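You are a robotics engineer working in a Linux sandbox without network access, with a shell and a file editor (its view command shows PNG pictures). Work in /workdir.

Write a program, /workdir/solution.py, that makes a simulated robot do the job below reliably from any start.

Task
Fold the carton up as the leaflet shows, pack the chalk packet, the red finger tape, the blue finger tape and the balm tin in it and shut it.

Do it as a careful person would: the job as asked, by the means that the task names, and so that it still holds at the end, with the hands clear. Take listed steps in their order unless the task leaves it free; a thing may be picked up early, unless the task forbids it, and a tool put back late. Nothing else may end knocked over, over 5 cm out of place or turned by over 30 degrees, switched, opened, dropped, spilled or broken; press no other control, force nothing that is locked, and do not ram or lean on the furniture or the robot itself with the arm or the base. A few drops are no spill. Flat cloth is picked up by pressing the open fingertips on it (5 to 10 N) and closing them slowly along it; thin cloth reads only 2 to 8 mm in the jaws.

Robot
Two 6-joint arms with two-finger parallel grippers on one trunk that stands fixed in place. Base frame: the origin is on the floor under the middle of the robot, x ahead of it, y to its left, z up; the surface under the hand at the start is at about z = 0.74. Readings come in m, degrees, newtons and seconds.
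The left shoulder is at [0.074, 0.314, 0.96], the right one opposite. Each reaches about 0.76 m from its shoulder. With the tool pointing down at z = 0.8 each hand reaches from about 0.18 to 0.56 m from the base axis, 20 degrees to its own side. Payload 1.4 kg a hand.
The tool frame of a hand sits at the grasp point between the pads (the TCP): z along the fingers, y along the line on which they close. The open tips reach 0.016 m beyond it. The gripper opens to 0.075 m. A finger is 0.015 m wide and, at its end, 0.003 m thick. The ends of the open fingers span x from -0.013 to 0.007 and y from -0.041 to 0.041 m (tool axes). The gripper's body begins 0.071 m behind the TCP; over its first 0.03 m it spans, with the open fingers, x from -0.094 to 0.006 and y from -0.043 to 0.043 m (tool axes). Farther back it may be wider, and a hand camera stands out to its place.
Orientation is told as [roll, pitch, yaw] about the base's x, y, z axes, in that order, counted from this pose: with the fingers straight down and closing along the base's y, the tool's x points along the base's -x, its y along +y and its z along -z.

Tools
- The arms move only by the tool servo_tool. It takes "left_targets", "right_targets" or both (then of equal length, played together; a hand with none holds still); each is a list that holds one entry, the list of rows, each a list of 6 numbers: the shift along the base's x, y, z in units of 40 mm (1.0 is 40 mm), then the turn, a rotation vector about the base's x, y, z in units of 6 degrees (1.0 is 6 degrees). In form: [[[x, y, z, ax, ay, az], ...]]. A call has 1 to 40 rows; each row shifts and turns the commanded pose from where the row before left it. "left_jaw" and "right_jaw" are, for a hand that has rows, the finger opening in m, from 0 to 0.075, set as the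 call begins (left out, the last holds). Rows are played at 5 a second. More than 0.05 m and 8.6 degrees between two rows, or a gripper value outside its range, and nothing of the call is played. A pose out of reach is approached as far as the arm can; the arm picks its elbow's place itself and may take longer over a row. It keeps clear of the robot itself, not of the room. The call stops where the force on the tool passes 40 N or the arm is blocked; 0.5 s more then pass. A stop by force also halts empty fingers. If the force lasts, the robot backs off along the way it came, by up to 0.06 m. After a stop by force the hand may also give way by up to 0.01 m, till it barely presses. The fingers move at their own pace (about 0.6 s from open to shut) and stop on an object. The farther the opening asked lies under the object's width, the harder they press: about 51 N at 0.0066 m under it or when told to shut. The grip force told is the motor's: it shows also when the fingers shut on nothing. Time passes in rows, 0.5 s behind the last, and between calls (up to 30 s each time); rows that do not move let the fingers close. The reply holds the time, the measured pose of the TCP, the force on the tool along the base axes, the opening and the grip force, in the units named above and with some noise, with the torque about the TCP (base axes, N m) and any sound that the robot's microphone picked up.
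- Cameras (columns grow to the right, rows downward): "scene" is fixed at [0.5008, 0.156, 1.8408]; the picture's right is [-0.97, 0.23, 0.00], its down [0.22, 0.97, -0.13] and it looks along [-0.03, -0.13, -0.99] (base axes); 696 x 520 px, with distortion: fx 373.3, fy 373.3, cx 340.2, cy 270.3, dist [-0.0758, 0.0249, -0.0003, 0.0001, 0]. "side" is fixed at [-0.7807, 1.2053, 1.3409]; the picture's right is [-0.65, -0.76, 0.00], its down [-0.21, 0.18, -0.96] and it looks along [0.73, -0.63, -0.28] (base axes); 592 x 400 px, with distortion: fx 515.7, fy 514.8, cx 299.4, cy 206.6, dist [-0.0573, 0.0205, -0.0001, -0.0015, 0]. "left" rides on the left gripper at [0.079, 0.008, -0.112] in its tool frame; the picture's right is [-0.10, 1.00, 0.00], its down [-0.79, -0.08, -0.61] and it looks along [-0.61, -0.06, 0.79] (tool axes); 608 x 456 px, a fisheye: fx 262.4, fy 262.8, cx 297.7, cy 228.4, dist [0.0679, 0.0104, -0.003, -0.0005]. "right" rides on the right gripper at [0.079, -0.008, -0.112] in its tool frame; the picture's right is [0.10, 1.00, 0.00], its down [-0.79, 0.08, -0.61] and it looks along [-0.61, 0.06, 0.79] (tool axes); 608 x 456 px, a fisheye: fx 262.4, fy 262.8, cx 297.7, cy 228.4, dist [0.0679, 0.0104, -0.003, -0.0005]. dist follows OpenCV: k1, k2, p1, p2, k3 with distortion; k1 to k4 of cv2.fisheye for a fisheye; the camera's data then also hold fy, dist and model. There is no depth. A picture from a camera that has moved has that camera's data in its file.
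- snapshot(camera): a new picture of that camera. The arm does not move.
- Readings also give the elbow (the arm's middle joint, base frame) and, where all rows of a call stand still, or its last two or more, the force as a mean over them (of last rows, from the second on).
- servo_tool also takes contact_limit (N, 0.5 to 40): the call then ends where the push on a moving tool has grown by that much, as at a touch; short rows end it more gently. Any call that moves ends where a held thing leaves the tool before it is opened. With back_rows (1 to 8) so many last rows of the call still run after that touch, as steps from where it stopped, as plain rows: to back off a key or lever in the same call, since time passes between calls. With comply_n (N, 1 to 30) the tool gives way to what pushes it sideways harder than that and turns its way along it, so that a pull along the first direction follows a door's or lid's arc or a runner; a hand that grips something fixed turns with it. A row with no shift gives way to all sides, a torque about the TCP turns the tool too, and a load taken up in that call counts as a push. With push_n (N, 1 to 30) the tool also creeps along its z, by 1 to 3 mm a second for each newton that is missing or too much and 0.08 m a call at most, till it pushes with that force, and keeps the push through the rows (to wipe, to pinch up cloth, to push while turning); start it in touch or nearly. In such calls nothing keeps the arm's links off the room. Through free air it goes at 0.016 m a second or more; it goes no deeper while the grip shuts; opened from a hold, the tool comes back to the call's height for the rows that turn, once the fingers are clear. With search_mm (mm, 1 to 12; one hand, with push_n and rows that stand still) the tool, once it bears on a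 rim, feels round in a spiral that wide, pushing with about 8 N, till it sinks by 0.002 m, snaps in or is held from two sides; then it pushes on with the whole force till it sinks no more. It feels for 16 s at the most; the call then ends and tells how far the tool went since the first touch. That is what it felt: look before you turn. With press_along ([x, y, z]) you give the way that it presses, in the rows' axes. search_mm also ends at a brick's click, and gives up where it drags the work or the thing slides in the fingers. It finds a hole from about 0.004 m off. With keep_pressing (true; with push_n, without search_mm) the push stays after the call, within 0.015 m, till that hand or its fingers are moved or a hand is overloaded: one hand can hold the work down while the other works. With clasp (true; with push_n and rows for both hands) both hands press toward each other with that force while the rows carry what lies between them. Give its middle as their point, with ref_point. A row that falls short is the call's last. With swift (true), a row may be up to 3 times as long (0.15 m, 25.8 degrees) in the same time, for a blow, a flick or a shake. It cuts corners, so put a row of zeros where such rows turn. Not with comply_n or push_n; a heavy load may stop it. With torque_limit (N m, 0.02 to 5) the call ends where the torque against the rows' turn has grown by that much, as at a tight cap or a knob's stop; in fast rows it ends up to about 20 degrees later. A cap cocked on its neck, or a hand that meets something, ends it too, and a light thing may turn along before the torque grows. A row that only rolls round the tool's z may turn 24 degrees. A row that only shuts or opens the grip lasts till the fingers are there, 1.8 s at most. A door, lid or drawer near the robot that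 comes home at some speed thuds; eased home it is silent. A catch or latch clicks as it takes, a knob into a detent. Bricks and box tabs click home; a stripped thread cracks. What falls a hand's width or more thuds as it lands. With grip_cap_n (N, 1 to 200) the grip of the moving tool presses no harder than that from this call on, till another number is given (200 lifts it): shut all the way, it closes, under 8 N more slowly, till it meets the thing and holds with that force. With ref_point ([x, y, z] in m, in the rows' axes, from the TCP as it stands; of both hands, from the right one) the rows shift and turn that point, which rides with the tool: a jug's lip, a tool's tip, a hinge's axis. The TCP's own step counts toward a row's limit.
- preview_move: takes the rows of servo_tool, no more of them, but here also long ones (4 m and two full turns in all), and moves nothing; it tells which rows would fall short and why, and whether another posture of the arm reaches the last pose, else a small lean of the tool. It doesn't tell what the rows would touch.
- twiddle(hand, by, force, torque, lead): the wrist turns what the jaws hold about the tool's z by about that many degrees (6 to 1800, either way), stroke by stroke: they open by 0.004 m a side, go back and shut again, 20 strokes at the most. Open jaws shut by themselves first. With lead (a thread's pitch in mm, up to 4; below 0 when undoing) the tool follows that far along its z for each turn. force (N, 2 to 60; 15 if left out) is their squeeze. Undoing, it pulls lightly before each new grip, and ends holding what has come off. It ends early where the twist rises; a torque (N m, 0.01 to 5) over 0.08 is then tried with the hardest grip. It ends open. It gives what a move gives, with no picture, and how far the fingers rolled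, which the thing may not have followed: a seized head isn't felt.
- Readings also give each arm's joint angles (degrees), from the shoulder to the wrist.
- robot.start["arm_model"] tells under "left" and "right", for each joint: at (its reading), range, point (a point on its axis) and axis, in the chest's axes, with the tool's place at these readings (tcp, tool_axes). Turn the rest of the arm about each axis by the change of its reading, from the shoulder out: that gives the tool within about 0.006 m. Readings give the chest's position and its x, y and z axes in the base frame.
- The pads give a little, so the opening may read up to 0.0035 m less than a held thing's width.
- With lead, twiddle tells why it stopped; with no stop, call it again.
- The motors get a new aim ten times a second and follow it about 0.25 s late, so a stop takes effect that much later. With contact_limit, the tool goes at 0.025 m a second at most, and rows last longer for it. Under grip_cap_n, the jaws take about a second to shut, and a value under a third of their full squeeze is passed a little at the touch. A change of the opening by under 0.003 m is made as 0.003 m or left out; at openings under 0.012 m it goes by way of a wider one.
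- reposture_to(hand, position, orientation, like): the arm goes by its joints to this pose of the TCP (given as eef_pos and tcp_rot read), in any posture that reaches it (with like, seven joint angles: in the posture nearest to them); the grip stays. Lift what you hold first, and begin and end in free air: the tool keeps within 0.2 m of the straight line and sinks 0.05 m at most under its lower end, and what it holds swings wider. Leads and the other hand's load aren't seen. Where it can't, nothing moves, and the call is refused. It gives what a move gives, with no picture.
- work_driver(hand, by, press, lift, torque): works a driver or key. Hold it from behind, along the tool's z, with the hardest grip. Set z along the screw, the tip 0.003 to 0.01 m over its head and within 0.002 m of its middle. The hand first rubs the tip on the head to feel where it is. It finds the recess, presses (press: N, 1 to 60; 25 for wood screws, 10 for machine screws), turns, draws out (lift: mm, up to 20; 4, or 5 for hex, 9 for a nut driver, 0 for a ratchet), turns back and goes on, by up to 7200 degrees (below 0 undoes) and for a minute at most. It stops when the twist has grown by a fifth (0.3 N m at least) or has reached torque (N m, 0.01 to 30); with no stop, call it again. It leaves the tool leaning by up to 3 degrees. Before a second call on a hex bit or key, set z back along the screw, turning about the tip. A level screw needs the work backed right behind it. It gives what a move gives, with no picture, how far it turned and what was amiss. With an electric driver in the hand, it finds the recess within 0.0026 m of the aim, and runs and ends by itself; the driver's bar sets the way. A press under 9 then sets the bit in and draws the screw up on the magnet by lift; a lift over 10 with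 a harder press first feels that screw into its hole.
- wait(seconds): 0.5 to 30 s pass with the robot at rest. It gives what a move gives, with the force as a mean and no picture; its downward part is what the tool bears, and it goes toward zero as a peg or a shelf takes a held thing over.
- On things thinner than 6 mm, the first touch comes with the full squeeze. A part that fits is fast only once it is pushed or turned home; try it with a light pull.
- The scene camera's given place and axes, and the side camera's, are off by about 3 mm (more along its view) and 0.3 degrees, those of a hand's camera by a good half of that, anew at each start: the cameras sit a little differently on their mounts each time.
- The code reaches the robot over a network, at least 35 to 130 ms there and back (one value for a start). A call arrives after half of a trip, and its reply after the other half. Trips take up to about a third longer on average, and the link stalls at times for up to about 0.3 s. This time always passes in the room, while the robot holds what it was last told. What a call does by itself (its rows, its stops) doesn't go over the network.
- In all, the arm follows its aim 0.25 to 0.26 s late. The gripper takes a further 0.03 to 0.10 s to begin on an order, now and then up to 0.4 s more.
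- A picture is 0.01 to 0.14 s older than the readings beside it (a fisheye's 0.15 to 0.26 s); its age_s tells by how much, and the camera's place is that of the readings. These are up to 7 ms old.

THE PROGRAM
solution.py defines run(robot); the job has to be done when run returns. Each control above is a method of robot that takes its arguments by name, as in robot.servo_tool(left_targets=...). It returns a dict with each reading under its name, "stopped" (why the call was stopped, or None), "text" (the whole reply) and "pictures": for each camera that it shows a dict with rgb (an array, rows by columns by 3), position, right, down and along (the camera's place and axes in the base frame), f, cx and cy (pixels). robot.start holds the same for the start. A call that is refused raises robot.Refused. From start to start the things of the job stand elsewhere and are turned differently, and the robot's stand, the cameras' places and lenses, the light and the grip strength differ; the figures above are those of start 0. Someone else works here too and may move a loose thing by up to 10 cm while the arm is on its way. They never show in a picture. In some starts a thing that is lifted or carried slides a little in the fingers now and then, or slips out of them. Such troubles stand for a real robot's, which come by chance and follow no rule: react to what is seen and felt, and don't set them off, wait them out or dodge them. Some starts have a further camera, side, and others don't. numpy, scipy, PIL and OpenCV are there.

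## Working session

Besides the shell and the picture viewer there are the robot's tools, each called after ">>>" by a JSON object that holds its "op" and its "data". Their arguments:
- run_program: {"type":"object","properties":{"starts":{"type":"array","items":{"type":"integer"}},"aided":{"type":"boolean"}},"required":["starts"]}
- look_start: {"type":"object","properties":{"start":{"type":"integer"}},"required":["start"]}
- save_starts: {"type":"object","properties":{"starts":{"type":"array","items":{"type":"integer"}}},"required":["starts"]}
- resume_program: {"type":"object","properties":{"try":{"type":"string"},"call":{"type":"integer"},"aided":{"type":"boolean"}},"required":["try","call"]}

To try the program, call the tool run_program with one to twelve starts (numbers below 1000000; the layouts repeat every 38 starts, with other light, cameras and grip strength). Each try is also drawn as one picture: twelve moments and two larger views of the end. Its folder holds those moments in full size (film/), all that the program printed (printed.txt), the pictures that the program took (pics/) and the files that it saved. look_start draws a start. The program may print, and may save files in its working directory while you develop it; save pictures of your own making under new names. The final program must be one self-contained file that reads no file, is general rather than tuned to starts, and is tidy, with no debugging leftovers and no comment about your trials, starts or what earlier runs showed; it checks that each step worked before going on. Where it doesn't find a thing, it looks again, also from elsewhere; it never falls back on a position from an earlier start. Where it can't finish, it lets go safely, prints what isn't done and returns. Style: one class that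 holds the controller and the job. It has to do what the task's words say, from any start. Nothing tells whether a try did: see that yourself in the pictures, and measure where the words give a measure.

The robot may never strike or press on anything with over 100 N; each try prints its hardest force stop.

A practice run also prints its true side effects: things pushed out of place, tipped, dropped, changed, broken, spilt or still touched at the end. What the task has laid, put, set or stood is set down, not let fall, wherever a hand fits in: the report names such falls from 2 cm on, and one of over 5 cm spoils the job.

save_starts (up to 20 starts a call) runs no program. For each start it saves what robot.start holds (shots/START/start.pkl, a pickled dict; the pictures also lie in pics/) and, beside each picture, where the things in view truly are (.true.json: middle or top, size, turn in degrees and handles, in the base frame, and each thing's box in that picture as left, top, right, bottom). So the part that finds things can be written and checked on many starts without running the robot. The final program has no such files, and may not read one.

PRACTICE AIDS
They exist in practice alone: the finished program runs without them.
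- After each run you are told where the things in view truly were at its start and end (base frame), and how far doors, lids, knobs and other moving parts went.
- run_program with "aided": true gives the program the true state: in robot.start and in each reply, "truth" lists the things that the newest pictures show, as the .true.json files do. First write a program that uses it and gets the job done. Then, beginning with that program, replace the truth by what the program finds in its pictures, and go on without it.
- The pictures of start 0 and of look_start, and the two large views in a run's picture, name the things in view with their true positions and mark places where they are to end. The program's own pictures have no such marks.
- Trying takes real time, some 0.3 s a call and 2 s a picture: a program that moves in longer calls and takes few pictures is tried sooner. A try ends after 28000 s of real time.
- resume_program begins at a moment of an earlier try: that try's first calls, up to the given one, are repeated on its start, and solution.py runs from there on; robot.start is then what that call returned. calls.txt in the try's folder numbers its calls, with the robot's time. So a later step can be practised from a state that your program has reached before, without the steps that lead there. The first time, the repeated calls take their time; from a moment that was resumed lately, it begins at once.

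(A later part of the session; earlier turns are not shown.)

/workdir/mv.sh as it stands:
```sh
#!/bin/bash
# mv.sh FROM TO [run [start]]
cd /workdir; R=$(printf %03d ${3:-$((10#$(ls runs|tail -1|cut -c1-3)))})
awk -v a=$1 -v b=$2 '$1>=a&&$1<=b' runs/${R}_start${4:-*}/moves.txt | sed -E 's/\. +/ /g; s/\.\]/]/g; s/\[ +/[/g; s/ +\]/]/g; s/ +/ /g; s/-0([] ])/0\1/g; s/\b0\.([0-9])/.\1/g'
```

>>> {"op": "run_program", "data": {"starts": [65,66,67,68,69,70,71,72,73,75], "aided": true}}

```text
start 65: the program ran to its end; ended at 1894 s after 1922 calls; force stops 0; side effects: none; picture: runs/123_start65/film.png
truly, at the start (base frame, m): carton middle [0.346, 0.053, 0.741], turned 156.0 degrees; chalk packet middle [0.518, 0.311, 0.752], turned 40.0 degrees; carton inside top [0.345, 0.052, 0.743], turned 156.0 degrees; finger tape middle [0.381, 0.372, 0.75], turned 81.0 degrees; finger tape middle [0.633, -0.27, 0.75], turned -166.0 degrees; balm tin middle [0.413, -0.428, 0.75], turned 42.0 degrees; carton lid middle [0.262, -0.136, 0.741], turned to -0.0 degrees (shut 90.0, open 0.0); carton left lid wing middle [0.362, -0.184, 0.741], turned to 0.0 degrees (shut 90.0, open 0.0); carton back wall middle [0.303, -0.044, 0.741], turned to -0.0 degrees (shut 90.0, open 0.0); carton left back ear middle [0.414, -0.092, 0.741], turned to 0.0 degrees (shut 90.0, open 0.0); carton lid flap middle [0.223, -0.225, 0.741], turned to 0.0 degrees (shut 90.0, open 0.0); carton right lid wing middle [0.159, -0.094, 0.741], turned to 0.0 degrees (shut 90.0, open 0.0); carton right back ear middle [0.192, 0.005, 0.741], turned to 0.0 degrees (shut 90.0, open 0.0); carton left side middle [0.456, 0.004, 0.741], turned to 0.0 degrees (shut 90.0, open 0.0);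 carton right side middle [0.235, 0.102, 0.741], turned to 0.0 degrees (shut 90.0, open 0.0); carton front wall middle [0.389, 0.151, 0.741], turned to -0.0 degrees (shut 90.0, open 0.0)
truly, at the end (base frame, m): carton middle [0.412, 0.082, 0.741], turned 177.0 degrees; chalk packet middle [0.364, 0.055, 0.755], turned -2.0 degrees; carton inside top [0.412, 0.081, 0.743], turned 177.0 degrees; finger tape middle [0.454, 0.05, 0.753], turned -21.0 degrees; finger tape middle [0.373, 0.123, 0.753], turned -80.0 degrees; balm tin middle [0.455, 0.121, 0.753], turned 150.0 degrees; carton wall top middle [0.416, 0.161, 0.79], turned to 93.5 degrees (shut 90.0, open 0.0); carton front wall middle [0.416, 0.164, 0.766], turned to 89.4 degrees (shut 90.0, open 0.0); carton inner wall middle [0.415, 0.157, 0.766], turned to 85.7 degrees (shut 90.0, open 0.0); carton lid flap middle [0.415, 0.152, 0.766], turned to 85.7 degrees (shut 90.0, open 0.0); carton right side middle [0.316, 0.087, 0.766], turned to 89.9 degrees (shut 90.0, open 0.0); carton right lid wing middle [0.32, 0.082, 0.769], turned to 89.8 degrees (shut 90.0, open 0.0); carton left front ear middle [0.483, 0.158, 0.766], turned to 89.6 degrees (shut 90.0, open 0.0); carton lid middle [0.412, 0.075, 0.788], turned to 94.0 degrees (shut 90.0, open 0.0); carton left lid wing middle [0.503, 0.074, 0.77], turned to 93.9 degrees (shut 90.0, open 0.0); carton left side middle [0.509, 0.078, 0.766], turned to 89.8 degrees (shut 90.0, open 0.0)
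truly, parts that move: carton lid turns from 90 (shut) to 0 (open) degrees: -0 at the start, -1.7 to 94.9 on the way, 94 at the end; carton left lid wing turns from 90 (shut) to 0 (open) degrees: 0 at the start, 0 to 172 on the way, 93.9 at the end; carton back wall turns from 90 (shut) to 0 (open) degrees: -0 at the start, -0.1 to 90.5 on the way, 90.5 at the end; carton left back ear turns from 90 (shut) to 0 (open) degrees: 0 at the start, -27.9 to 166.1 on the way, 89.4 at the end; carton lid flap turns from 90 (shut) to 0 (open) degrees: 0 at the start, 0 to 116.7 on the way, 85.7 at the end; carton right lid wing turns from 90 (shut) to 0 (open) degrees: 0 at the start, 0 to 172 on the way, 89.8 at the end; carton right back ear turns from 90 (shut) to 0 (open) degrees: 0 at the start, -70.2 to 163.5 on the way, 89.4 at the end; carton left side turns from 90 (shut) to 0 (open) degrees: 0 at the start, 0 to 146.6 on the way, 89.8 at the end
Trying again: a finger has come down on the chalk packet
Gave up: the lid does not stay shut. Not done: shutting the lid

start 66: the program ran to its end; ended at 1728 s after 1801 calls; force stops 0; side effects: none; picture: runs/123_start66/film.png
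truly, at the start (base frame, m): carton middle [0.472, 0.078, 0.741], turned 162.0 degrees; chalk packet middle [0.639, 0.378, 0.752], turned 170.0 degrees; carton inside top [0.472, 0.076, 0.743], turned 162.0 degrees; finger tape middle [0.365, 0.303, 0.75], turned 66.0 degrees; finger tape middle [0.55, -0.259, 0.75], turned 2.0 degrees; balm tin middle [0.498, -0.332, 0.75], turned 17.0 degrees; carton right front ear middle [0.39, 0.217, 0.741], turned to -0.0 degrees (shut 90.0, open 0.0); carton right side middle [0.357, 0.115, 0.741], turned to 0.0 degrees (shut 90.0, open 0.0); carton front wall middle [0.505, 0.179, 0.741], turned to -0.0 degrees (shut 90.0, open 0.0); carton wall top middle [0.514, 0.205, 0.741], turned to -0.0 degrees (shut 90.0, open 0.0); carton inner wall middle [0.522, 0.231, 0.741], turned to 0.0 degrees (shut 90.0, open 0.0); carton right back ear middle [0.325, 0.014, 0.741], turned to 0.0 degrees (shut 90.0, open 0.0); carton back wall middle [0.44, -0.024, 0.741], turned to -0.0 degrees (shut 90.0, open 0.0); carton left front ear middle [0.621, 0.143, 0.741], turned to -0.0 degrees (shut 90.0, open 0.0); carton left side middle [0.588, 0.04, 0.741], turned to 0.0 degrees (shut 90.0, open 0.0); carton lid flap middle [0.379, -0.212, 0.741], turned to 0.0 degrees (shut 90.0, open 0.0)
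truly, at the end (base frame, m): carton middle [0.41, 0.074, 0.741], turned 178.0 degrees; chalk packet middle [0.367, 0.048, 0.755], turned 178.0 degrees; carton inside top [0.41, 0.072, 0.743], turned 178.0 degrees; finger tape middle [0.452, 0.042, 0.753], turned -18.0 degrees; finger tape middle [0.372, 0.114, 0.753], turned 87.0 degrees; balm tin middle [0.455, 0.11, 0.753], turned 109.0 degrees; carton right front ear middle [0.345, 0.154, 0.766], turned to 89.6 degrees (shut 90.0, open 0.0); carton wall top middle [0.413, 0.153, 0.79], turned to 91.0 degrees (shut 90.0, open 0.0); carton front wall middle [0.413, 0.156, 0.766], turned to 89.4 degrees (shut 90.0, open 0.0); carton inner wall middle [0.413, 0.149, 0.766], turned to 88.2 degrees (shut 90.0, open 0.0); carton lid flap middle [0.412, 0.144, 0.767], turned to 85.8 degrees (shut 90.0, open 0.0); carton right side middle [0.314, 0.077, 0.766], turned to 89.9 degrees (shut 90.0, open 0.0); carton right lid wing middle [0.318, 0.072, 0.77], turned to 90.3 degrees (shut 90.0, open 0.0); carton left front ear middle [0.48, 0.151, 0.766], turned to 89.6 degrees (shut 90.0, open 0.0); carton lid middle [0.41, 0.067, 0.789], turned to 93.9 degrees (shut 90.0, open 0.0); carton right back ear middle [0.339, -0.002, 0.766], turned to 89.4 degrees (shut 90.0, open 0.0)
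truly, parts that move: carton right front ear turns from 90 (shut) to 0 (open) degrees: -0 at the start, -72 to 165.7 on the way, 89.6 at the end; carton right side turns from 90 (shut) to 0 (open) degrees: 0 at the start, 0 to 158.8 on the way, 89.9 at the end; carton front wall turns from 90 (shut) to 0 (open) degrees: -0 at the start, -0.1 to 90.7 on the way, 89.4 at the end; carton wall top turns from 90 (shut) to 0 (open) degrees: -0 at the start, -0.1 to 97.3 on the way, 91 at the end; carton inner wall turns from 90 (shut) to 0 (open) degrees: 0 at the start, -0.1 to 109.1 on the way, 88.2 at the end; carton right back ear turns from 90 (shut) to 0 (open) degrees: 0 at the start, -72 to 162.2 on the way, 89.4 at the end; carton back wall turns from 90 (shut) to 0 (open) degrees: -0 at the start, -0.1 to 90.5 on the way, 90.5 at the end; carton left front ear turns from 90 (shut) to 0 (open) degrees: -0 at the start, -34.9 to 166.2 on the way, 89.6 at the end

start 67: the program ran to its end; ended at 1545 s after 1502 calls; force stops 0; side effects: none; picture: runs/123_start67/film.png
truly, at the start (base frame, m): carton middle [0.502, 0.09, 0.741], turned -175.0 degrees; chalk packet middle [0.541, 0.473, 0.752], turned 153.0 degrees; carton inside top [0.502, 0.088, 0.743], turned -175.0 degrees; finger tape middle [0.449, 0.305, 0.75], turned -61.0 degrees; finger tape middle [0.464, -0.297, 0.75], turned -49.0 degrees; balm tin middle [0.665, -0.35, 0.75], turned 146.0 degrees; carton right lid wing middle [0.409, -0.129, 0.741], turned to 0.0 degrees (shut 90.0, open 0.0); carton right back ear middle [0.391, -0.026, 0.741], turned to 0.0 degrees (shut 90.0, open 0.0); carton right front ear middle [0.373, 0.187, 0.741], turned to -0.0 degrees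 (shut 90.0, open 0.0); carton right side middle [0.382, 0.08, 0.741], turned to 0.0 degrees (shut 90.0, open 0.0); carton lid middle [0.52, -0.117, 0.741], turned to 0.0 degrees (shut 90.0, open 0.0); carton back wall middle [0.511, -0.016, 0.741], turned to -0.0 degrees (shut 90.0, open 0.0); carton lid flap middle [0.528, -0.213, 0.741], turned to 0.0 degrees (shut 90.0, open 0.0); carton front wall middle [0.493, 0.196, 0.741], turned to -0.0 degrees (shut 90.0, open 0.0); carton wall top middle [0.491, 0.223, 0.741], turned to -0.0 degrees (shut 90.0, open 0.0); carton inner wall middle [0.489, 0.251, 0.741], turned to 0.0 degrees (shut 90.0, open 0.0)
truly, at the end (base frame, m): carton middle [0.398, 0.032, 0.742], turned -179.0 degrees; chalk packet middle [0.541, 0.473, 0.752], turned 153.0 degrees; carton inside top [0.399, 0.03, 0.743], turned -179.0 degrees; finger tape middle [0.442, 0.335, 0.75], turned -56.0 degrees; finger tape middle [0.472, -0.34, 0.75], turned -55.0 degrees; balm tin middle [0.665, -0.35, 0.75], turned 146.0 degrees; carton lid flap middle [0.401, -0.272, 0.742], turned to 0.1 degrees (shut 90.0, open 0.0); carton right lid wing middle [0.29, -0.18, 0.742], turned to 0.1 degrees (shut 90.0, open 0.0); carton lid middle [0.4, -0.176, 0.742], turned to -0.0 degrees (shut 90.0, open 0.0); carton wall top middle [0.397, 0.144, 0.783], turned to 32.3 degrees (shut 90.0, open 0.0); carton inner wall middle [0.398, 0.121, 0.793], turned to 80.4 degrees (shut 90.0, open 0.0); carton right front ear middle [0.331, 0.11, 0.765], turned to 89.1 degrees (shut 90.0, open 0.0); carton front wall middle [0.398, 0.128, 0.761], turned to 51.5 degrees (shut 90.0, open 0.0); carton left lid wing middle [0.511, -0.178, 0.742], turned to 0.0 degrees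 (shut 90.0, open 0.0); carton right back ear middle [0.331, -0.05, 0.765], turned to 85.3 degrees (shut 90.0, open 0.0); carton left front ear middle [0.466, 0.111, 0.767], turned to 88.8 degrees (shut 90.0, open 0.0)
truly, parts that move: carton right lid wing turns from 90 (shut) to 0 (open) degrees: 0 at the start, 0 to 0.1 on the way, 0.1 at the end; carton right back ear turns from 90 (shut) to 0 (open) degrees: 0 at the start, -72.1 to 163.6 on the way, 85.3 at the end; carton right front ear turns from 90 (shut) to 0 (open) degrees: -0 at the start, -72.1 to 166.2 on the way, 89.1 at the end; carton right side turns from 90 (shut) to 0 (open) degrees: 0 at the start, 0 to 158.8 on the way, 91.8 at the end; carton lid turns from 90 (shut) to 0 (open) degrees: 0 at the start, 0 to 0.2 on the way, -0 at the end; carton back wall turns from 90 (shut) to 0 (open) degrees: -0 at the start, -0 to 3.2 on the way, 0 at the end; carton lid flap turns from 90 (shut) to 0 (open) degrees: 0 at the start, 0 to 0.2 on the way, 0.1 at the end; carton front wall turns from 90 (shut) to 0 (open) degrees: -0 at the start, -0.8 to 90.6 on the way, 51.5 at the end
Trying again: stopped in row 27 (left hand): the arm was blocked (hand on something outside); the commanded pose is now the measured one
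Gave up: the inner wall's tabs do not click in. Not done: folding the front wall up and rolling it in; creasing the lid's wings and flap; folding the back wall up; packing; shutting the lid

start 68: the program ran to its end; ended at 1449 s after 1452 calls; force stops 0; side effects: none; picture: runs/123_start68/film.png
truly, at the start (base frame, m): carton middle [0.432, 0.123, 0.741], turned -158.0 degrees; chalk packet middle [0.58, 0.322, 0.752], turned 98.0 degrees; carton inside top [0.433, 0.122, 0.743], turned -158.0 degrees; finger tape middle [0.336, 0.388, 0.75], turned 156.0 degrees; finger tape middle [0.409, -0.254, 0.75], turned -98.0 degrees; balm tin middle [0.469, -0.358, 0.75], turned -3.0 degrees; carton front wall middle [0.392, 0.222, 0.741], turned to -0.0 degrees (shut 90.0, open 0.0); carton wall top middle [0.381, 0.247, 0.741], turned to -0.0 degrees (shut 90.0, open 0.0); carton right front ear middle [0.279, 0.177, 0.741], turned to -0.0 degrees (shut 90.0, open 0.0); carton inner wall middle [0.371, 0.273, 0.741], turned to -0.0 degrees (shut 90.0, open 0.0); carton right lid wing middle [0.41, -0.113, 0.741], turned to 0.0 degrees (shut 90.0, open 0.0); carton right back ear middle [0.36, -0.02, 0.741], turned to 0.0 degrees (shut 90.0, open 0.0); carton right side middle [0.32, 0.077, 0.741], turned to 0.0 degrees (shut 90.0, open 0.0); carton left front ear middle [0.503, 0.269, 0.741], turned to -0.0 degrees (shut 90.0, open 0.0); carton left side middle [0.544, 0.169, 0.741], turned to 0.0 degrees (shut 90.0, open 0.0); carton back wall middle [0.472, 0.025, 0.741], turned to -0.0 degrees (shut 90.0, open 0.0)
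truly, at the end (base frame, m): carton middle [0.388, 0.019, 0.741], turned -178.0 degrees; chalk packet middle [0.528, 0.42, 0.752], turned 14.0 degrees; carton inside top [0.388, 0.017, 0.743], turned -178.0 degrees; finger tape middle [0.336, 0.388, 0.75], turned 156.0 degrees; finger tape middle [0.357, -0.343, 0.75], turned -114.0 degrees; balm tin middle [0.469, -0.358, 0.75], turned -3.0 degrees; carton lid flap middle [0.401, -0.285, 0.742], turned to 0.2 degrees (shut 90.0, open 0.0); carton right lid wing middle [0.286, -0.196, 0.742], turned to 0.1 degrees (shut 90.0, open 0.0); carton lid middle [0.397, -0.188, 0.742], turned to -0.0 degrees (shut 90.0, open 0.0); carton wall top middle [0.383, 0.131, 0.783], turned to 32.1 degrees (shut 90.0, open 0.0); carton inner wall middle [0.384, 0.109, 0.794], turned to 78.8 degrees (shut 90.0, open 0.0); carton front wall middle [0.384, 0.116, 0.761], turned to 51.6 degrees (shut 90.0, open 0.0); carton right front ear middle [0.318, 0.095, 0.765], turned to 88.5 degrees (shut 90.0, open 0.0); carton left lid wing middle [0.507, -0.187, 0.742], turned to 0.1 degrees (shut 90.0, open 0.0); carton right back ear middle [0.323, -0.064, 0.765], turned to 85.2 degrees (shut 90.0, open 0.0); carton back wall middle [0.392, -0.087, 0.742], turned to 0.0 degrees (shut 90.0, open 0.0)
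truly, parts that move: carton front wall turns from 90 (shut) to 0 (open) degrees: -0 at the start, -0.1 to 90.6 on the way, 51.6 at the end; carton wall top turns from 90 (shut) to 0 (open) degrees: -0 at the start, -0 to 58.2 on the way, 32.1 at the end; carton right front ear turns from 90 (shut) to 0 (open) degrees: -0 at the start, -70.6 to 164.8 on the way, 88.5 at the end; carton inner wall turns from 90 (shut) to 0 (open) degrees: -0 at the start, -0.1 to 135.1 on the way, 78.8 at the end; carton right lid wing turns from 90 (shut) to 0 (open) degrees: 0 at the start, 0 to 0.1 on the way, 0.1 at the end; carton right back ear turns from 90 (shut) to 0 (open) degrees: 0 at the start, -70.6 to 163.7 on the way, 85.2 at the end; carton right side turns from 90 (shut) to 0 (open) degrees: 0 at the start, 0 to 158.3 on the way, 91.5 at the end; carton left front ear turns from 90 (shut) to 0 (open) degrees: -0 at the start, -35.6 to 165.6 on the way, 88.3 at the end
Gave up: the inner wall's tabs do not click in. Not done: folding the front wall up and rolling it in; creasing the lid's wings and flap; folding the back wall up; packing; shutting the lid

start 69: the program ran to its end; ended at 1868 s after 1910 calls; force stops 0; side effects: none; picture: runs/123_start69/film.png
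truly, at the start (base frame, m): carton middle [0.459, 0.066, 0.741], turned 147.0 degrees; chalk packet middle [0.554, 0.34, 0.752], turned 89.0 degrees; carton inside top [0.458, 0.065, 0.743], turned 147.0 degrees; finger tape middle [0.389, 0.342, 0.75], turned -88.0 degrees; finger tape middle [0.725, -0.406, 0.75], turned -153.0 degrees; balm tin middle [0.482, -0.338, 0.75], turned -30.0 degrees; carton right front ear middle [0.416, 0.222, 0.741], turned to -0.0 degrees (shut 90.0, open 0.0); carton right side middle [0.357, 0.132, 0.741], turned to 0.0 degrees (shut 90.0, open 0.0); carton front wall middle [0.517, 0.156, 0.741], turned to -0.0 degrees (shut 90.0, open 0.0); carton wall top middle [0.532, 0.179, 0.741], turned to -0.0 degrees (shut 90.0, open 0.0); carton inner wall middle [0.547, 0.202, 0.741], turned to -0.0 degrees (shut 90.0, open 0.0); carton right back ear middle [0.3, 0.044, 0.741], turned to 0.0 degrees (shut 90.0, open 0.0); carton back wall middle [0.401, -0.023, 0.741], turned to -0.0 degrees (shut 90.0, open 0.0); carton left front ear middle [0.619, 0.091, 0.741], turned to -0.0 degrees (shut 90.0, open 0.0); carton left side middle [0.56, 0.0, 0.741], turned to 0.0 degrees (shut 90.0, open 0.0); carton right lid wing middle [0.251, -0.05, 0.741], turned to 0.0 degrees (shut 90.0, open 0.0)
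truly, at the end (base frame, m): carton middle [0.41, 0.06, 0.741], turned 179.0 degrees; chalk packet middle [0.372, 0.035, 0.755], turned 179.0 degrees; carton inside top [0.41, 0.058, 0.743], turned 179.0 degrees; finger tape middle [0.453, 0.036, 0.753], turned 175.0 degrees; finger tape middle [0.371, 0.104, 0.753], turned -53.0 degrees; balm tin middle [0.445, 0.098, 0.753], turned 35.0 degrees; carton right front ear middle [0.344, 0.139, 0.766], turned to 89.6 degrees (shut 90.0, open 0.0); carton wall top middle [0.411, 0.138, 0.791], turned to 88.7 degrees (shut 90.0, open 0.0); carton front wall middle [0.411, 0.141, 0.766], turned to 89.4 degrees (shut 90.0, open 0.0); carton inner wall middle [0.411, 0.134, 0.767], turned to 90.5 degrees (shut 90.0, open 0.0); carton lid flap middle [0.411, 0.13, 0.766], turned to 85.8 degrees (shut 90.0, open 0.0); carton right side middle [0.313, 0.061, 0.766], turned to 89.7 degrees (shut 90.0, open 0.0); carton left front ear middle [0.478, 0.137, 0.766], turned to 89.6 degrees (shut 90.0, open 0.0); carton right lid wing middle [0.318, 0.057, 0.77], turned to 90.7 degrees (shut 90.0, open 0.0); carton lid middle [0.41, 0.053, 0.789], turned to 93.9 degrees (shut 90.0, open 0.0); carton right back ear middle [0.339, -0.018, 0.766], turned to 89.4 degrees (shut 90.0, open 0.0)
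truly, parts that move: carton right front ear turns from 90 (shut) to 0 (open) degrees: -0 at the start, -71.5 to 165.3 on the way, 89.6 at the end; carton right side turns from 90 (shut) to 0 (open) degrees: 0 at the start, 0 to 158.6 on the way, 89.7 at the end; carton front wall turns from 90 (shut) to 0 (open) degrees: -0 at the start, -0.1 to 90.6 on the way, 89.4 at the end; carton wall top turns from 90 (shut) to 0 (open) degrees: -0 at the start, -0 to 97.2 on the way, 88.7 at the end; carton inner wall turns from 90 (shut) to 0 (open) degrees: -0 at the start, -0 to 109.7 on the way, 90.5 at the end; carton right back ear turns from 90 (shut) to 0 (open) degrees: 0 at the start, -71.4 to 162.4 on the way, 89.4 at the end; carton back wall turns from 90 (shut) to 0 (open) degrees: -0 at the start, -0.1 to 90.5 on the way, 90.5 at the end; carton left front ear turns from 90 (shut) to 0 (open) degrees: -0 at the start, -21.3 to 165.7 on the way, 89.6 at the end

start 70: the program ran to its end; ended at 1603 s after 1689 calls; force stops 0; side effects: none; picture: runs/123_start70/film.png
truly, at the start (base frame, m): carton middle [0.441, 0.08, 0.741], turned -168.0 degrees; chalk packet middle [0.646, 0.322, 0.752], turned -85.0 degrees; carton inside top [0.441, 0.079, 0.743], turned -168.0 degrees; finger tape middle [0.436, 0.466, 0.75], turned 85.0 degrees; finger tape middle [0.49, -0.347, 0.75], turned -108.0 degrees; balm tin middle [0.713, -0.293, 0.75], turned 115.0 degrees; carton right front ear middle [0.3, 0.16, 0.741], turned to -0.0 degrees (shut 90.0, open 0.0); carton right side middle [0.322, 0.055, 0.741], turned to 0.0 degrees (shut 90.0, open 0.0); carton front wall middle [0.418, 0.184, 0.741], turned to -0.0 degrees (shut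 90.0, open 0.0); carton wall top middle [0.413, 0.212, 0.741], turned to -0.0 degrees (shut 90.0, open 0.0); carton inner wall middle [0.407, 0.238, 0.741], turned to -0.0 degrees (shut 90.0, open 0.0); carton right back ear middle [0.345, -0.048, 0.741], turned to 0.0 degrees (shut 90.0, open 0.0); carton left front ear middle [0.536, 0.211, 0.741], turned to -0.0 degrees (shut 90.0, open 0.0); carton back wall middle [0.463, -0.024, 0.741], turned to -0.0 degrees (shut 90.0, open 0.0); carton left side middle [0.559, 0.106, 0.741], turned to 0.0 degrees (shut 90.0, open 0.0); carton right lid wing middle [0.377, -0.149, 0.741], turned to 0.0 degrees (shut 90.0, open 0.0)
truly, at the end (base frame, m): carton middle [0.418, 0.071, 0.741], turned 180.0 degrees; chalk packet middle [0.371, 0.046, 0.755], turned -1.0 degrees; carton inside top [0.418, 0.07, 0.743], turned 180.0 degrees; finger tape middle [0.461, 0.045, 0.753], turned -30.0 degrees; finger tape middle [0.373, 0.114, 0.753], turned -32.0 degrees; balm tin middle [0.457, 0.111, 0.753], turned -156.0 degrees; carton right front ear middle [0.351, 0.15, 0.766], turned to 89.6 degrees (shut 90.0, open 0.0); carton wall top middle [0.418, 0.15, 0.79], turned to 93.6 degrees (shut 90.0, open 0.0); carton front wall middle [0.418, 0.153, 0.766], turned to 89.4 degrees (shut 90.0, open 0.0); carton inner wall middle [0.418, 0.146, 0.766], turned to 85.6 degrees (shut 90.0, open 0.0); carton lid flap middle [0.418, 0.142, 0.764], turned to 84.8 degrees (shut 90.0, open 0.0); carton right side middle [0.321, 0.072, 0.766], turned to 90.0 degrees (shut 90.0, open 0.0); carton right lid wing middle [0.326, 0.067, 0.768], turned to 90.7 degrees (shut 90.0, open 0.0); carton left front ear middle [0.486, 0.149, 0.766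], turned to 89.6 degrees (shut 90.0, open 0.0); carton lid middle [0.418, 0.064, 0.787], turned to 94.9 degrees (shut 90.0, open 0.0); carton right back ear middle [0.348, -0.006, 0.766], turned to 89.4 degrees (shut 90.0, open 0.0)
truly, parts that move: carton right front ear turns from 90 (shut) to 0 (open) degrees: -0 at the start, -72.6 to 165.1 on the way, 89.6 at the end; carton right side turns from 90 (shut) to 0 (open) degrees: 0 at the start, 0 to 158.9 on the way, 90 at the end; carton front wall turns from 90 (shut) to 0 (open) degrees: -0 at the start, -0.1 to 90.6 on the way, 89.4 at the end; carton wall top turns from 90 (shut) to 0 (open) degrees: -0 at the start, -0 to 97.1 on the way, 93.6 at the end; carton inner wall turns from 90 (shut) to 0 (open) degrees: -0 at the start, -0 to 100.1 on the way, 85.6 at the end; carton right back ear turns from 90 (shut) to 0 (open) degrees: 0 at the start, -72.5 to 164.3 on the way, 89.4 at the end; carton left front ear turns from 90 (shut) to 0 (open) degrees: -0 at the start, -37 to 165.5 on the way, 89.6 at the end; carton back wall turns from 90 (shut) to 0 (open) degrees: -0 at the start, -0.1 to 90.5 on the way, 87.6 at the end

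start 71: the program ran to its end; ended at 1649 s after 1667 calls; force stops 0; side effects: none; picture: runs/123_start71/film.png
truly, at the start (base frame, m): carton middle [0.498, 0.019, 0.741], turned 154.0 degrees; chalk packet middle [0.618, 0.361, 0.752], turned 96.0 degrees; carton inside top [0.498, 0.017, 0.743], turned 154.0 degrees; finger tape middle [0.451, 0.414, 0.75], turned -67.0 degrees; finger tape middle [0.379, -0.396, 0.75], turned -91.0 degrees; balm tin middle [0.56, -0.369, 0.75], turned -41.0 degrees; carton right lid wing middle [0.308, -0.123, 0.741], turned to 0.0 degrees (shut 90.0, open 0.0); carton right back ear middle [0.344, -0.025, 0.741], turned to 0.0 degrees (shut 90.0, open 0.0); carton lid middle [0.409, -0.168, 0.741], turned to 0.0 degrees (shut 90.0, open 0.0); carton lid flap middle [0.367, -0.255, 0.741], turned to 0.0 degrees (shut 90.0, open 0.0); carton back wall middle [0.453, -0.077, 0.741], turned to -0.0 degrees (shut 90.0, open 0.0); carton right side middle [0.389, 0.071, 0.741], turned to 0.0 degrees (shut 90.0, open 0.0); carton left lid wing middle [0.508, -0.219, 0.741], turned to 0.0 degrees (shut 90.0, open 0.0); carton left back ear middle [0.562, -0.129, 0.741], turned to 0.0 degrees (shut 90.0, open 0.0); carton right front ear middle [0.436, 0.168, 0.741], turned to -0.0 degrees (shut 90.0, open 0.0); carton front wall middle [0.544, 0.115, 0.741], turned to -0.0 degrees (shut 90.0, open 0.0)
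truly, at the end (base frame, m): carton middle [0.417, 0.072, 0.741], turned 179.0 degrees; chalk packet middle [0.378, 0.047, 0.755], turned 179.0 degrees; carton inside top [0.417, 0.071, 0.743], turned 179.0 degrees; finger tape middle [0.462, 0.043, 0.753], turned -174.0 degrees; finger tape middle [0.376, 0.116, 0.753], turned 15.0 degrees; balm tin middle [0.457, 0.111, 0.753], turned 55.0 degrees; carton right front ear middle [0.351, 0.152, 0.766], turned to 89.6 degrees (shut 90.0, open 0.0); carton wall top middle [0.418, 0.151, 0.79], turned to 93.6 degrees (shut 90.0, open 0.0); carton front wall middle [0.418, 0.154, 0.766], turned to 89.4 degrees (shut 90.0, open 0.0); carton inner wall middle [0.418, 0.147, 0.766], turned to 85.5 degrees (shut 90.0, open 0.0); carton lid flap middle [0.418, 0.143, 0.766], turned to 85.7 degrees (shut 90.0, open 0.0); carton right side middle [0.32, 0.074, 0.766], turned to 89.8 degrees (shut 90.0, open 0.0); carton right lid wing middle [0.325, 0.07, 0.77], turned to 90.5 degrees (shut 90.0, open 0.0); carton left front ear middle [0.486, 0.15, 0.766], turned to 89.6 degrees (shut 90.0, open 0.0); carton lid middle [0.417, 0.065, 0.788], turned to 93.9 degrees (shut 90.0, open 0.0); carton right back ear middle [0.346, -0.005, 0.766], turned to 89.4 degrees (shut 90.0, open 0.0)
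truly, parts that move: carton right lid wing turns from 90 (shut) to 0 (open) degrees: 0 at the start, 0 to 172 on the way, 90.5 at the end; carton right back ear turns from 90 (shut) to 0 (open) degrees: 0 at the start, -73 to 162.7 on the way, 89.4 at the end; carton lid turns from 90 (shut) to 0 (open) degrees: 0 at the start, -4.2 to 94.9 on the way, 93.9 at the end; carton lid flap turns from 90 (shut) to 0 (open) degrees: 0 at the start, 0 to 111.4 on the way, 85.7 at the end; carton back wall turns from 90 (shut) to 0 (open) degrees: -0 at the start, -0.1 to 90.5 on the way, 87.5 at the end; carton right side turns from 90 (shut) to 0 (open) degrees: 0 at the start, 0 to 159.1 on the way, 89.8 at the end; carton left lid wing turns from 90 (shut) to 0 (open) degrees: 0 at the start, 0 to 172 on the way, 97 at the end; carton left back ear turns from 90 (shut) to 0 (open) degrees: 0 at the start, -29.6 to 165.2 on the way, 89.4 at the end

start 72: the program ran to its end; ended at 1853 s after 1883 calls; force stops 0; side effects: none; picture: runs/123_start72/film.png
truly, at the start (base frame, m): carton middle [0.502, 0.021, 0.741], turned 163.0 degrees; chalk packet middle [0.565, 0.425, 0.752], turned -29.0 degrees; carton inside top [0.502, 0.019, 0.743], turned 163.0 degrees; finger tape middle [0.44, 0.276, 0.75], turned 155.0 degrees; finger tape middle [0.527, -0.408, 0.75], turned -83.0 degrees; balm tin middle [0.611, -0.361, 0.75], turned -164.0 degrees; carton right front ear middle [0.418, 0.159, 0.741], turned to -0.0 degrees (shut 90.0, open 0.0); carton right lid wing middle [0.335, -0.149, 0.741], turned to 0.0 degrees (shut 90.0, open 0.0); carton right side middle [0.386, 0.056, 0.741], turned to 0.0 degrees (shut 90.0, open 0.0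); carton right back ear middle [0.356, -0.045, 0.741], turned to 0.0 degrees (shut 90.0, open 0.0); carton lid middle [0.442, -0.178, 0.741], turned to -0.0 degrees (shut 90.0, open 0.0); carton front wall middle [0.533, 0.122, 0.741], turned to -0.0 degrees (shut 90.0, open 0.0); carton wall top middle [0.541, 0.149, 0.741], turned to -0.0 degrees (shut 90.0, open 0.0); carton inner wall middle [0.549, 0.175, 0.741], turned to -0.0 degrees (shut 90.0, open 0.0); carton lid flap middle [0.414, -0.27, 0.741], turned to 0.0 degrees (shut 90.0, open 0.0); carton back wall middle [0.471, -0.081, 0.741], turned to -0.0 degrees (shut 90.0, open 0.0)
truly, at the end (base frame, m): carton middle [0.421, 0.071, 0.741], turned 179.0 degrees; chalk packet middle [0.382, 0.044, 0.755], turned 0.0 degrees; carton inside top [0.421, 0.07, 0.743], turned 179.0 degrees; finger tape middle [0.465, 0.044, 0.753], turned 75.0 degrees; finger tape middle [0.378, 0.108, 0.753], turned 19.0 degrees; balm tin middle [0.462, 0.107, 0.753], turned -74.0 degrees; carton right front ear middle [0.355, 0.151, 0.766], turned to 89.6 degrees (shut 90.0, open 0.0); carton wall top middle [0.422, 0.15, 0.79], turned to 92.4 degrees (shut 90.0, open 0.0); carton front wall middle [0.422, 0.153, 0.766], turned to 89.4 degrees (shut 90.0, open 0.0); carton inner wall middle [0.422, 0.146, 0.766], turned to 86.8 degrees (shut 90.0, open 0.0); carton lid flap middle [0.422, 0.142, 0.769], turned to 86.5 degrees (shut 90.0, open 0.0); carton right side middle [0.325, 0.072, 0.766], turned to 89.8 degrees (shut 90.0, open 0.0); carton right lid wing middle [0.329, 0.068, 0.771], turned to 90.0 degrees (shut 90.0, open 0.0); carton left front ear middle [0.489, 0.149, 0.766], turned to 89.6 degrees (shut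 90.0, open 0.0); carton lid middle [0.421, 0.064, 0.79], turned to 93.2 degrees (shut 90.0, open 0.0); carton right back ear middle [0.351, -0.006, 0.766], turned to 89.4 degrees (shut 90.0, open 0.0)
truly, parts that move: carton right front ear turns from 90 (shut) to 0 (open) degrees: -0 at the start, -71.2 to 168.5 on the way, 89.6 at the end; carton right lid wing turns from 90 (shut) to 0 (open) degrees: 0 at the start, 0 to 172 on the way, 90 at the end; carton right side turns from 90 (shut) to 0 (open) degrees: 0 at the start, 0 to 158.5 on the way, 89.8 at the end; carton right back ear turns from 90 (shut) to 0 (open) degrees: 0 at the start, -71.2 to 164.6 on the way, 89.4 at the end; carton lid turns from 90 (shut) to 0 (open) degrees: -0 at the start, -6.5 to 94.9 on the way, 93.2 at the end; carton front wall turns from 90 (shut) to 0 (open) degrees: -0 at the start, -0.1 to 91.4 on the way, 89.4 at the end; carton wall top turns from 90 (shut) to 0 (open) degrees: -0 at the start, -0 to 97.2 on the way, 92.4 at the end; carton inner wall turns from 90 (shut) to 0 (open) degrees: -0 at the start, -0.2 to 109 on the way, 86.8 at the end
Trying again: the right hand cannot reach [ 0.528 -0.132  0.743]
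Trying again: the carton does not look as expected
Trying again: the inner wall does not go over the ears

start 73: the program ran to its end; ended at 1756 s after 1786 calls; force stops 0; side effects: none; picture: runs/123_start73/film.png
truly, at the start (base frame, m): carton middle [0.439, 0.135, 0.741], turned -180.0 degrees; chalk packet middle [0.459, 0.399, 0.752], turned 58.0 degrees; carton inside top [0.439, 0.133, 0.743], turned -180.0 degrees; finger tape middle [0.362, 0.501, 0.75], turned 177.0 degrees; finger tape middle [0.577, -0.361, 0.75], turned -14.0 degrees; balm tin middle [0.629, -0.209, 0.75], turned 49.0 degrees; carton right front ear middle [0.317, 0.241, 0.741], turned to -0.0 degrees (shut 90.0, open 0.0); carton right side middle [0.318, 0.134, 0.741], turned to 0.0 degrees (shut 90.0, open 0.0); carton front wall middle [0.438, 0.241, 0.741], turned to -0.0 degrees (shut 90.0, open 0.0); carton wall top middle [0.438, 0.269, 0.741], turned to -0.0 degrees (shut 90.0, open 0.0); carton inner wall middle [0.438, 0.296, 0.741], turned to 0.0 degrees (shut 90.0, open 0.0); carton right back ear middle [0.319, 0.028, 0.741], turned to 0.0 degrees (shut 90.0, open 0.0); carton back wall middle [0.44, 0.028, 0.741], turned to -0.0 degrees (shut 90.0, open 0.0); carton left front ear middle [0.56, 0.243, 0.741], turned to -0.0 degrees (shut 90.0, open 0.0); carton left side middle [0.56, 0.135, 0.741], turned to 0.0 degrees (shut 90.0, open 0.0); carton right lid wing middle [0.33, -0.077, 0.741], turned to 0.0 degrees (shut 90.0, open 0.0)
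truly, at the end (base frame, m): carton middle [0.409, 0.066, 0.741], turned 180.0 degrees; chalk packet middle [0.369, 0.041, 0.755], turned 0.0 degrees; carton inside top [0.409, 0.064, 0.743], turned 180.0 degrees; finger tape middle [0.453, 0.042, 0.753], turned 53.0 degrees; finger tape middle [0.368, 0.105, 0.753], turned 81.0 degrees; balm tin middle [0.448, 0.101, 0.753], turned 104.0 degrees; carton right front ear middle [0.342, 0.144, 0.766], turned to 89.6 degrees (shut 90.0, open 0.0); carton wall top middle [0.409, 0.144, 0.791], turned to 89.0 degrees (shut 90.0, open 0.0); carton front wall middle [0.409, 0.147, 0.766], turned to 89.4 degrees (shut 90.0, open 0.0); carton inner wall middle [0.409, 0.14, 0.767], turned to 90.2 degrees (shut 90.0, open 0.0); carton lid flap middle [0.409, 0.136, 0.767], turned to 86.0 degrees (shut 90.0, open 0.0); carton left front ear middle [0.477, 0.144, 0.766], turned to 89.6 degrees (shut 90.0, open 0.0); carton right side middle [0.312, 0.066, 0.766], turned to 90.0 degrees (shut 90.0, open 0.0); carton right lid wing middle [0.317, 0.062, 0.77], turned to 90.5 degrees (shut 90.0, open 0.0); carton lid middle [0.409, 0.059, 0.789], turned to 93.6 degrees (shut 90.0, open 0.0); carton right back ear middle [0.34, -0.013, 0.766], turned to 89.4 degrees (shut 90.0, open 0.0)
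truly, parts that move: carton right front ear turns from 90 (shut) to 0 (open) degrees: -0 at the start, -70.3 to 166.2 on the way, 89.6 at the end; carton right side turns from 90 (shut) to 0 (open) degrees: 0 at the start, 0 to 158.2 on the way, 90 at the end; carton front wall turns from 90 (shut) to 0 (open) degrees: -0 at the start, -0.1 to 90.6 on the way, 89.4 at the end; carton wall top turns from 90 (shut) to 0 (open) degrees: -0 at the start, -0 to 97.4 on the way, 89 at the end; carton inner wall turns from 90 (shut) to 0 (open) degrees: 0 at the start, -0.2 to 109.6 on the way, 90.2 at the end; carton right back ear turns from 90 (shut) to 0 (open) degrees: 0 at the start, -70.3 to 163.3 on the way, 89.4 at the end; carton back wall turns from 90 (shut) to 0 (open) degrees: -0 at the start, -0.1 to 90.5 on the way, 87.5 at the end; carton left front ear turns from 90 (shut) to 0 (open) degrees: -0 at the start, -34.7 to 166 on the way, 89.6 at the end

start 75: the program ran to its end; ended at 1791 s after 1834 calls; force stops 1, the hardest at 40 N; side effects: none; picture: runs/123_start75/film.png
truly, at the start (base frame, m): carton middle [0.514, 0.051, 0.741], turned 148.0 degrees; chalk packet middle [0.718, 0.278, 0.752], turned -12.0 degrees; carton inside top [0.513, 0.05, 0.743], turned 148.0 degrees; finger tape middle [0.608, 0.305, 0.75], turned 66.0 degrees; finger tape middle [0.657, -0.414, 0.75], turned 23.0 degrees; balm tin middle [0.423, -0.341, 0.75], turned 50.0 degrees; carton right lid wing middle [0.309, -0.07, 0.741], turned to 0.0 degrees (shut 90.0, open 0.0); carton right back ear middle [0.356, 0.025, 0.741], turned to 0.0 degrees (shut 90.0, open 0.0); carton lid middle [0.405, -0.125, 0.741], turned to -0.0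 degrees (shut 90.0, open 0.0); carton lid flap middle [0.355, -0.207, 0.741], turned to 0.0 degrees (shut 90.0, open 0.0); carton back wall middle [0.458, -0.039, 0.741], turned to -0.0 degrees (shut 90.0, open 0.0); carton right side middle [0.411, 0.115, 0.741], turned to 0.0 degrees (shut 90.0, open 0.0); carton left lid wing middle [0.498, -0.186, 0.741], turned to 0.0 degrees (shut 90.0, open 0.0); carton right front ear middle [0.468, 0.206, 0.741], turned to -0.0 degrees (shut 90.0, open 0.0); carton left back ear middle [0.561, -0.102, 0.741], turned to 0.0 degrees (shut 90.0, open 0.0)
truly, at the end (base frame, m): carton middle [0.421, 0.055, 0.741], turned -180.0 degrees; chalk packet middle [0.379, 0.027, 0.755], turned 1.0 degrees; carton inside top [0.421, 0.053, 0.743], turned -180.0 degrees; finger tape middle [0.463, 0.023, 0.753], turned -22.0 degrees; finger tape middle [0.38, 0.098, 0.753], turned 125.0 degrees; balm tin middle [0.462, 0.091, 0.753], turned 147.0 degrees; carton right front ear middle [0.354, 0.133, 0.766], turned to 89.6 degrees (shut 90.0, open 0.0); carton wall top middle [0.421, 0.134, 0.791], turned to 89.1 degrees (shut 90.0, open 0.0); carton front wall middle [0.421, 0.137, 0.766], turned to 89.4 degrees (shut 90.0, open 0.0); carton inner wall middle [0.421, 0.13, 0.767], turned to 90.1 degrees (shut 90.0, open 0.0); carton lid flap middle [0.421, 0.125, 0.764], turned to 84.8 degrees (shut 90.0, open 0.0); carton left front ear middle [0.488, 0.134, 0.766], turned to 89.6 degrees (shut 90.0, open 0.0); carton right side middle [0.325, 0.055, 0.766], turned to 89.9 degrees (shut 90.0, open 0.0); carton right lid wing middle [0.329, 0.05, 0.768], turned to 89.7 degrees (shut 90.0, open 0.0); carton lid middle [0.421, 0.048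, 0.787], turned to 94.9 degrees (shut 90.0, open 0.0); carton right back ear middle [0.353, -0.024, 0.766], turned to 89.4 degrees (shut 90.0, open 0.0)
truly, parts that move: carton right lid wing turns from 90 (shut) to 0 (open) degrees: 0 at the start, 0 to 172 on the way, 89.7 at the end; carton right back ear turns from 90 (shut) to 0 (open) degrees: 0 at the start, -71.6 to 163.9 on the way, 89.4 at the end; carton lid turns from 90 (shut) to 0 (open) degrees: -0 at the start, -3.6 to 94.9 on the way, 94.9 at the end; carton lid flap turns from 90 (shut) to 0 (open) degrees: 0 at the start, 0 to 113.4 on the way, 84.8 at the end; carton back wall turns from 90 (shut) to 0 (open) degrees: -0 at the start, -0.1 to 90.5 on the way, 87.6 at the end; carton right side turns from 90 (shut) to 0 (open) degrees: 0 at the start, 0 to 158.7 on the way, 89.9 at the end; carton left lid wing turns from 90 (shut) to 0 (open) degrees: 0 at the start, 0 to 172 on the way, 93.8 at the end; carton right front ear turns from 90 (shut) to 0 (open) degrees: -0 at the start, -71.7 to 165.6 on the way, 89.6 at the end
Trying again: stopped in row 4 (left hand): the force on the tool passed its limit at 40 N (the readings are from after the stop); the commanded pose is now the measured one
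```

```bash
cd /workdir; for s in 67 68; do echo == $s; k=$(grep "#### roll_front" runs/123_start$s/log.txt | head -1 | cut -d' ' -f1); awk -v k=$k '$1>=k-110 && $1<k+50' runs/123_start$s/log.txt | cut -c1-110; ./mv.sh $((k+4)) $((k+18)) 123 $s | sed 's/ dr \[[^]]*\]//'; done; for s in 65 66 69 70 71 72 73 75; do echo == $s $(grep "roll_front\|> press_wall\|click" runs/123_start$s/log.txt | head -7 | sed -E 's/.*roll_front.*/R/; s/.*press_wall_top/P/; s/.*heard: //' | tr '\n' ' '); k=$(grep "#### roll_front" runs/123_start$s/log.txt | head -1 | cut -d' ' -f1); grep "^$k   " runs/123_start$s/log.txt | cut -c30-110;  ./mv.sh $((k+6)) $((k+12)) 123 $s | sed 's/ dr \[[^]]*\]//; s/ err \[[^]]*\]//; s/ w .*//' | tr '\n' '|'; echo; done
```

```text
== 67
771   le [0.411 0.056] 179.6 q=0.72 e=[ 1.8 -0.3 -0.4] rs=93 rbe=79/86
771 #### fold_front  t=811 real=708
776   le [0.409 0.055] 179.4 q=0.72 e=[-0.3 -1.5 -0.6]
776  > start_fold left 0.0 0.0
800   le [0.409 0.053] 179.3 q=0.69 e=[-0.5 -3.  -0.7] iw=14/5
800  > start_fold left 14.4 1.0
830   le [0.409 0.054] 179.3 q=0.66 e=[ 0.1 -2.  -0.7] iw=16/18
830  > start_fold left 15.64 2.0
854   le [0.408 0.053] 179.4 q=0.73 e=[-1.2 -3.3 -0.6] iw=24/29
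863  > lift_front
878   le [0.409 0.053] 179.5 q=0.74 e=[-0.4 -2.8 -0.5] fw=44/45 iw=33/30 rs=93/88
878 #### roll_front  t=935 real=864
900 !! STOP stopped in row 5 (left hand): the held thing left the tool; the commanded pose is now the measured
904 !! STOP stopped in row 1 (left hand): the held thing left the tool; the commanded pose is now the measured
919   le [0.411 0.058] 179.7 q=0.79 e=[ 1.9  2.  -0.3] fw=52/52 wt=72/31 iw=38/81
919 #### roll_front  t=976 real=925
882 l [-1 -151 65] err [.8 1.2 1.6] F [0 0 -1] w 45.0 g .0
884 l [-4 -76 70] err [4.4 -4.5 5.6] F [0 -2 -1] w 44.7 g .0
886 l [-6 -68 65] err [5.5 -7.6 1.8] F [0 -4 -7] w 45.0 g .2
888 l [-7 -66 56] err [6.6 -6.1 -4.1] F [0 -2 -12] w 45.2 g 1.8
890 l [-6 -70 48] err [6.3 -2 -10.5] F [-1 2 -11] w 45.5 g 3.2
892 l [-6 -68 44] err [6.5 -2.6 -12.1] F [-1 2 -9] w 26.0 g 2.9
894 l [-2 -60 25] err [1.5 1.1 -19.2] F [-1 3 -6] w 26.0 g 2.1
896 l [0 -59 19] err [0 .7 -16.5] F [-1 2 -7] w 26.0 g 2.7
== 68
750   le [0.412 0.054] 180.5 q=0.69 e=[ 0.8 -1.6 -0.5] rs=88 rbe=79/86 lbe=82/89
750 #### fold_front  t=765 real=683
755   le [0.41  0.054] 180.5 q=0.67 e=[-0.5 -1.6 -0.5] rbe=79/86
755  > start_fold left 0.0 0.0
782   le [0.41  0.053] 180.4 q=0.69 e=[-0.4 -2.1 -0.6] iw=10/9 rbe=78/86
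782  > start_fold left 10.277 1.0
810   le [0.411 0.053] 180.4 q=0.71 e=[-0.3 -2.1 -0.6] iw=16/22 rbe=79/86
810  > start_fold left 16.247 2.0
835   le [0.41  0.053] 180.4 q=0.74 e=[-0.5 -2.4 -0.6] iw=42/40 rbe=80/86
844  > lift_front
859   le [0.41  0.053] 180.6 q=0.78 e=[-0.7 -2.4 -0.4] fw=34/35 iw=46/40 rs=94/87 rbe=80/86
859 #### roll_front  t=886 real=832
895   le [0.413 0.057] 180.8 q=0.67 e=[ 1.9  1.1 -0.2] fw=51/52 wt=70/29 iw=36/79 rs=95/90 rbe=80/86
895 #### roll_front  t=922 real=884
863 l [-1 -152 63] err [.7 2.3 .2] F [0 -1 -1] w 44.5 g .1
865 l [-1 -77 67] err [.8 -2.7 2.9] F [0 -3 -1] w 44.5 g .0
867 l [-2 -62 62] err [2.2 -13.2 -1.5] F [0 -2 -6] w 44.7 g .8
869 l [-3 -62 52] err [3.2 -9.5 -8.5] F [0 0 -10] w 45.0 g 2.0
871 l [-4 -67 44] err [3.9 -4.1 -14.2] F [-1 3 -8] w 45.1 g 2.5
873 l [-4 -68 42] err [3.7 -2.6 -14.6] F [-1 3 -8] w 26.7 g 2.8
875 l [-1 -60 26] err [1.4 .8 -17.9] F [-1 2 -7] w 26.6 g 2.7
877 l [1 -58 17] err [-.9 .2 -18.7] F [0 2 -6] w 27.1 g 1.6
== 65 R P R P click, click
q=0.83 e=[ 1.4 -2.4 -0.2] fw=47/45 iw=23/23 rs=96/88 rbe=79/85
915 l [1 -79 68] F [0 -4 -2]|917 l [0 -75 66] F [0 -6 -9]|919 l [-1 -71 62] F [0 -4 -15]|921 l [-1 -68 53] F [-1 2 -13]|
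== 66 R P R P click, click
q=0.78 e=[ 0.9 -1.9 -0.1] fw=44/45 iw=28/26
907 l [-1 -81 65] F [0 -4 -3]|909 l [-1 -77 64] F [0 -7 -10]|911 l [-2 -74 63] F [0 -5 -17]|913 l [-2 -73 62] F [0 -1 -16]|
== 69 R R P R P click, click
q=0.73 e=[ 0.2 -2.6 -0.2] fw=44/45 iw=31/25
902 l [2 -78 65] F [0 -3 -1]|904 l [0 -74 65] F [0 -6 -9]|906 l [-1 -70 62] F [0 -4 -15]|908 l [-1 -67 59] F [0 1 -14]|
== 70 R click, click P
q=0.75 e=[ 0.6 -2.5  0.3] fw=44/45 iw=28/25 rs=94/88
818 l [0 -79 67] F [0 -3 -2]|820 l [-1 -73 65] F [0 -6 -9]|822 l [-2 -69 62] F [0 -3 -15]|824 l [-3 -69 61] F [0 0 -14]|
== 71 R click, click P
q=0.70 e=[-0.6 -1.   0. ] fw=45/46 iw=32/28
845 l [1 -80 65] F [0 -3 -2]|847 l [-1 -75 64] F [0 -6 -9]|849 l [-2 -73 64] F [0 -5 -16]|851 l [-2 -72 63] F [0 -1 -16]|
== 72 R R R click, click P
q=0.64 e=[-8.2 -0.1 -0. ] fw=47/45 iw=28/26 rs=98/81 rbe=77/86
986 l [4 -78 63] F [-1 -2 0]|988 l [2 -74 63] F [0 -5 -8]|990 l [0 -71 62] F [0 -4 -15]|992 l [1 -70 62] F [0 0 -15]|
== 73 R P R P R P click, click
q=0.73 e=[-0.5 -1.8 -0.3] fw=45/45 iw=27/24
819 l [1 -78 67] F [0 -3 -1]|821 l [0 -72 64] F [0 -5 -9]|823 l [-2 -69 62] F [0 -3 -15]|825 l [-2 -67 60] F [0 1 -14]|
== 75 R click, click P
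q=0.70 e=[-4.6 -2.7 -0.1] fw=44/45 iw=31/27 rs=92/84
939 l [0 -77 68] F [0 -3 -1]|941 l [-1 -71 65] F [0 -5 -8]|943 l [-2 -68 62] F [0 -3 -14]|945 l [-1 -66 60] F [0 1 -13]|
```

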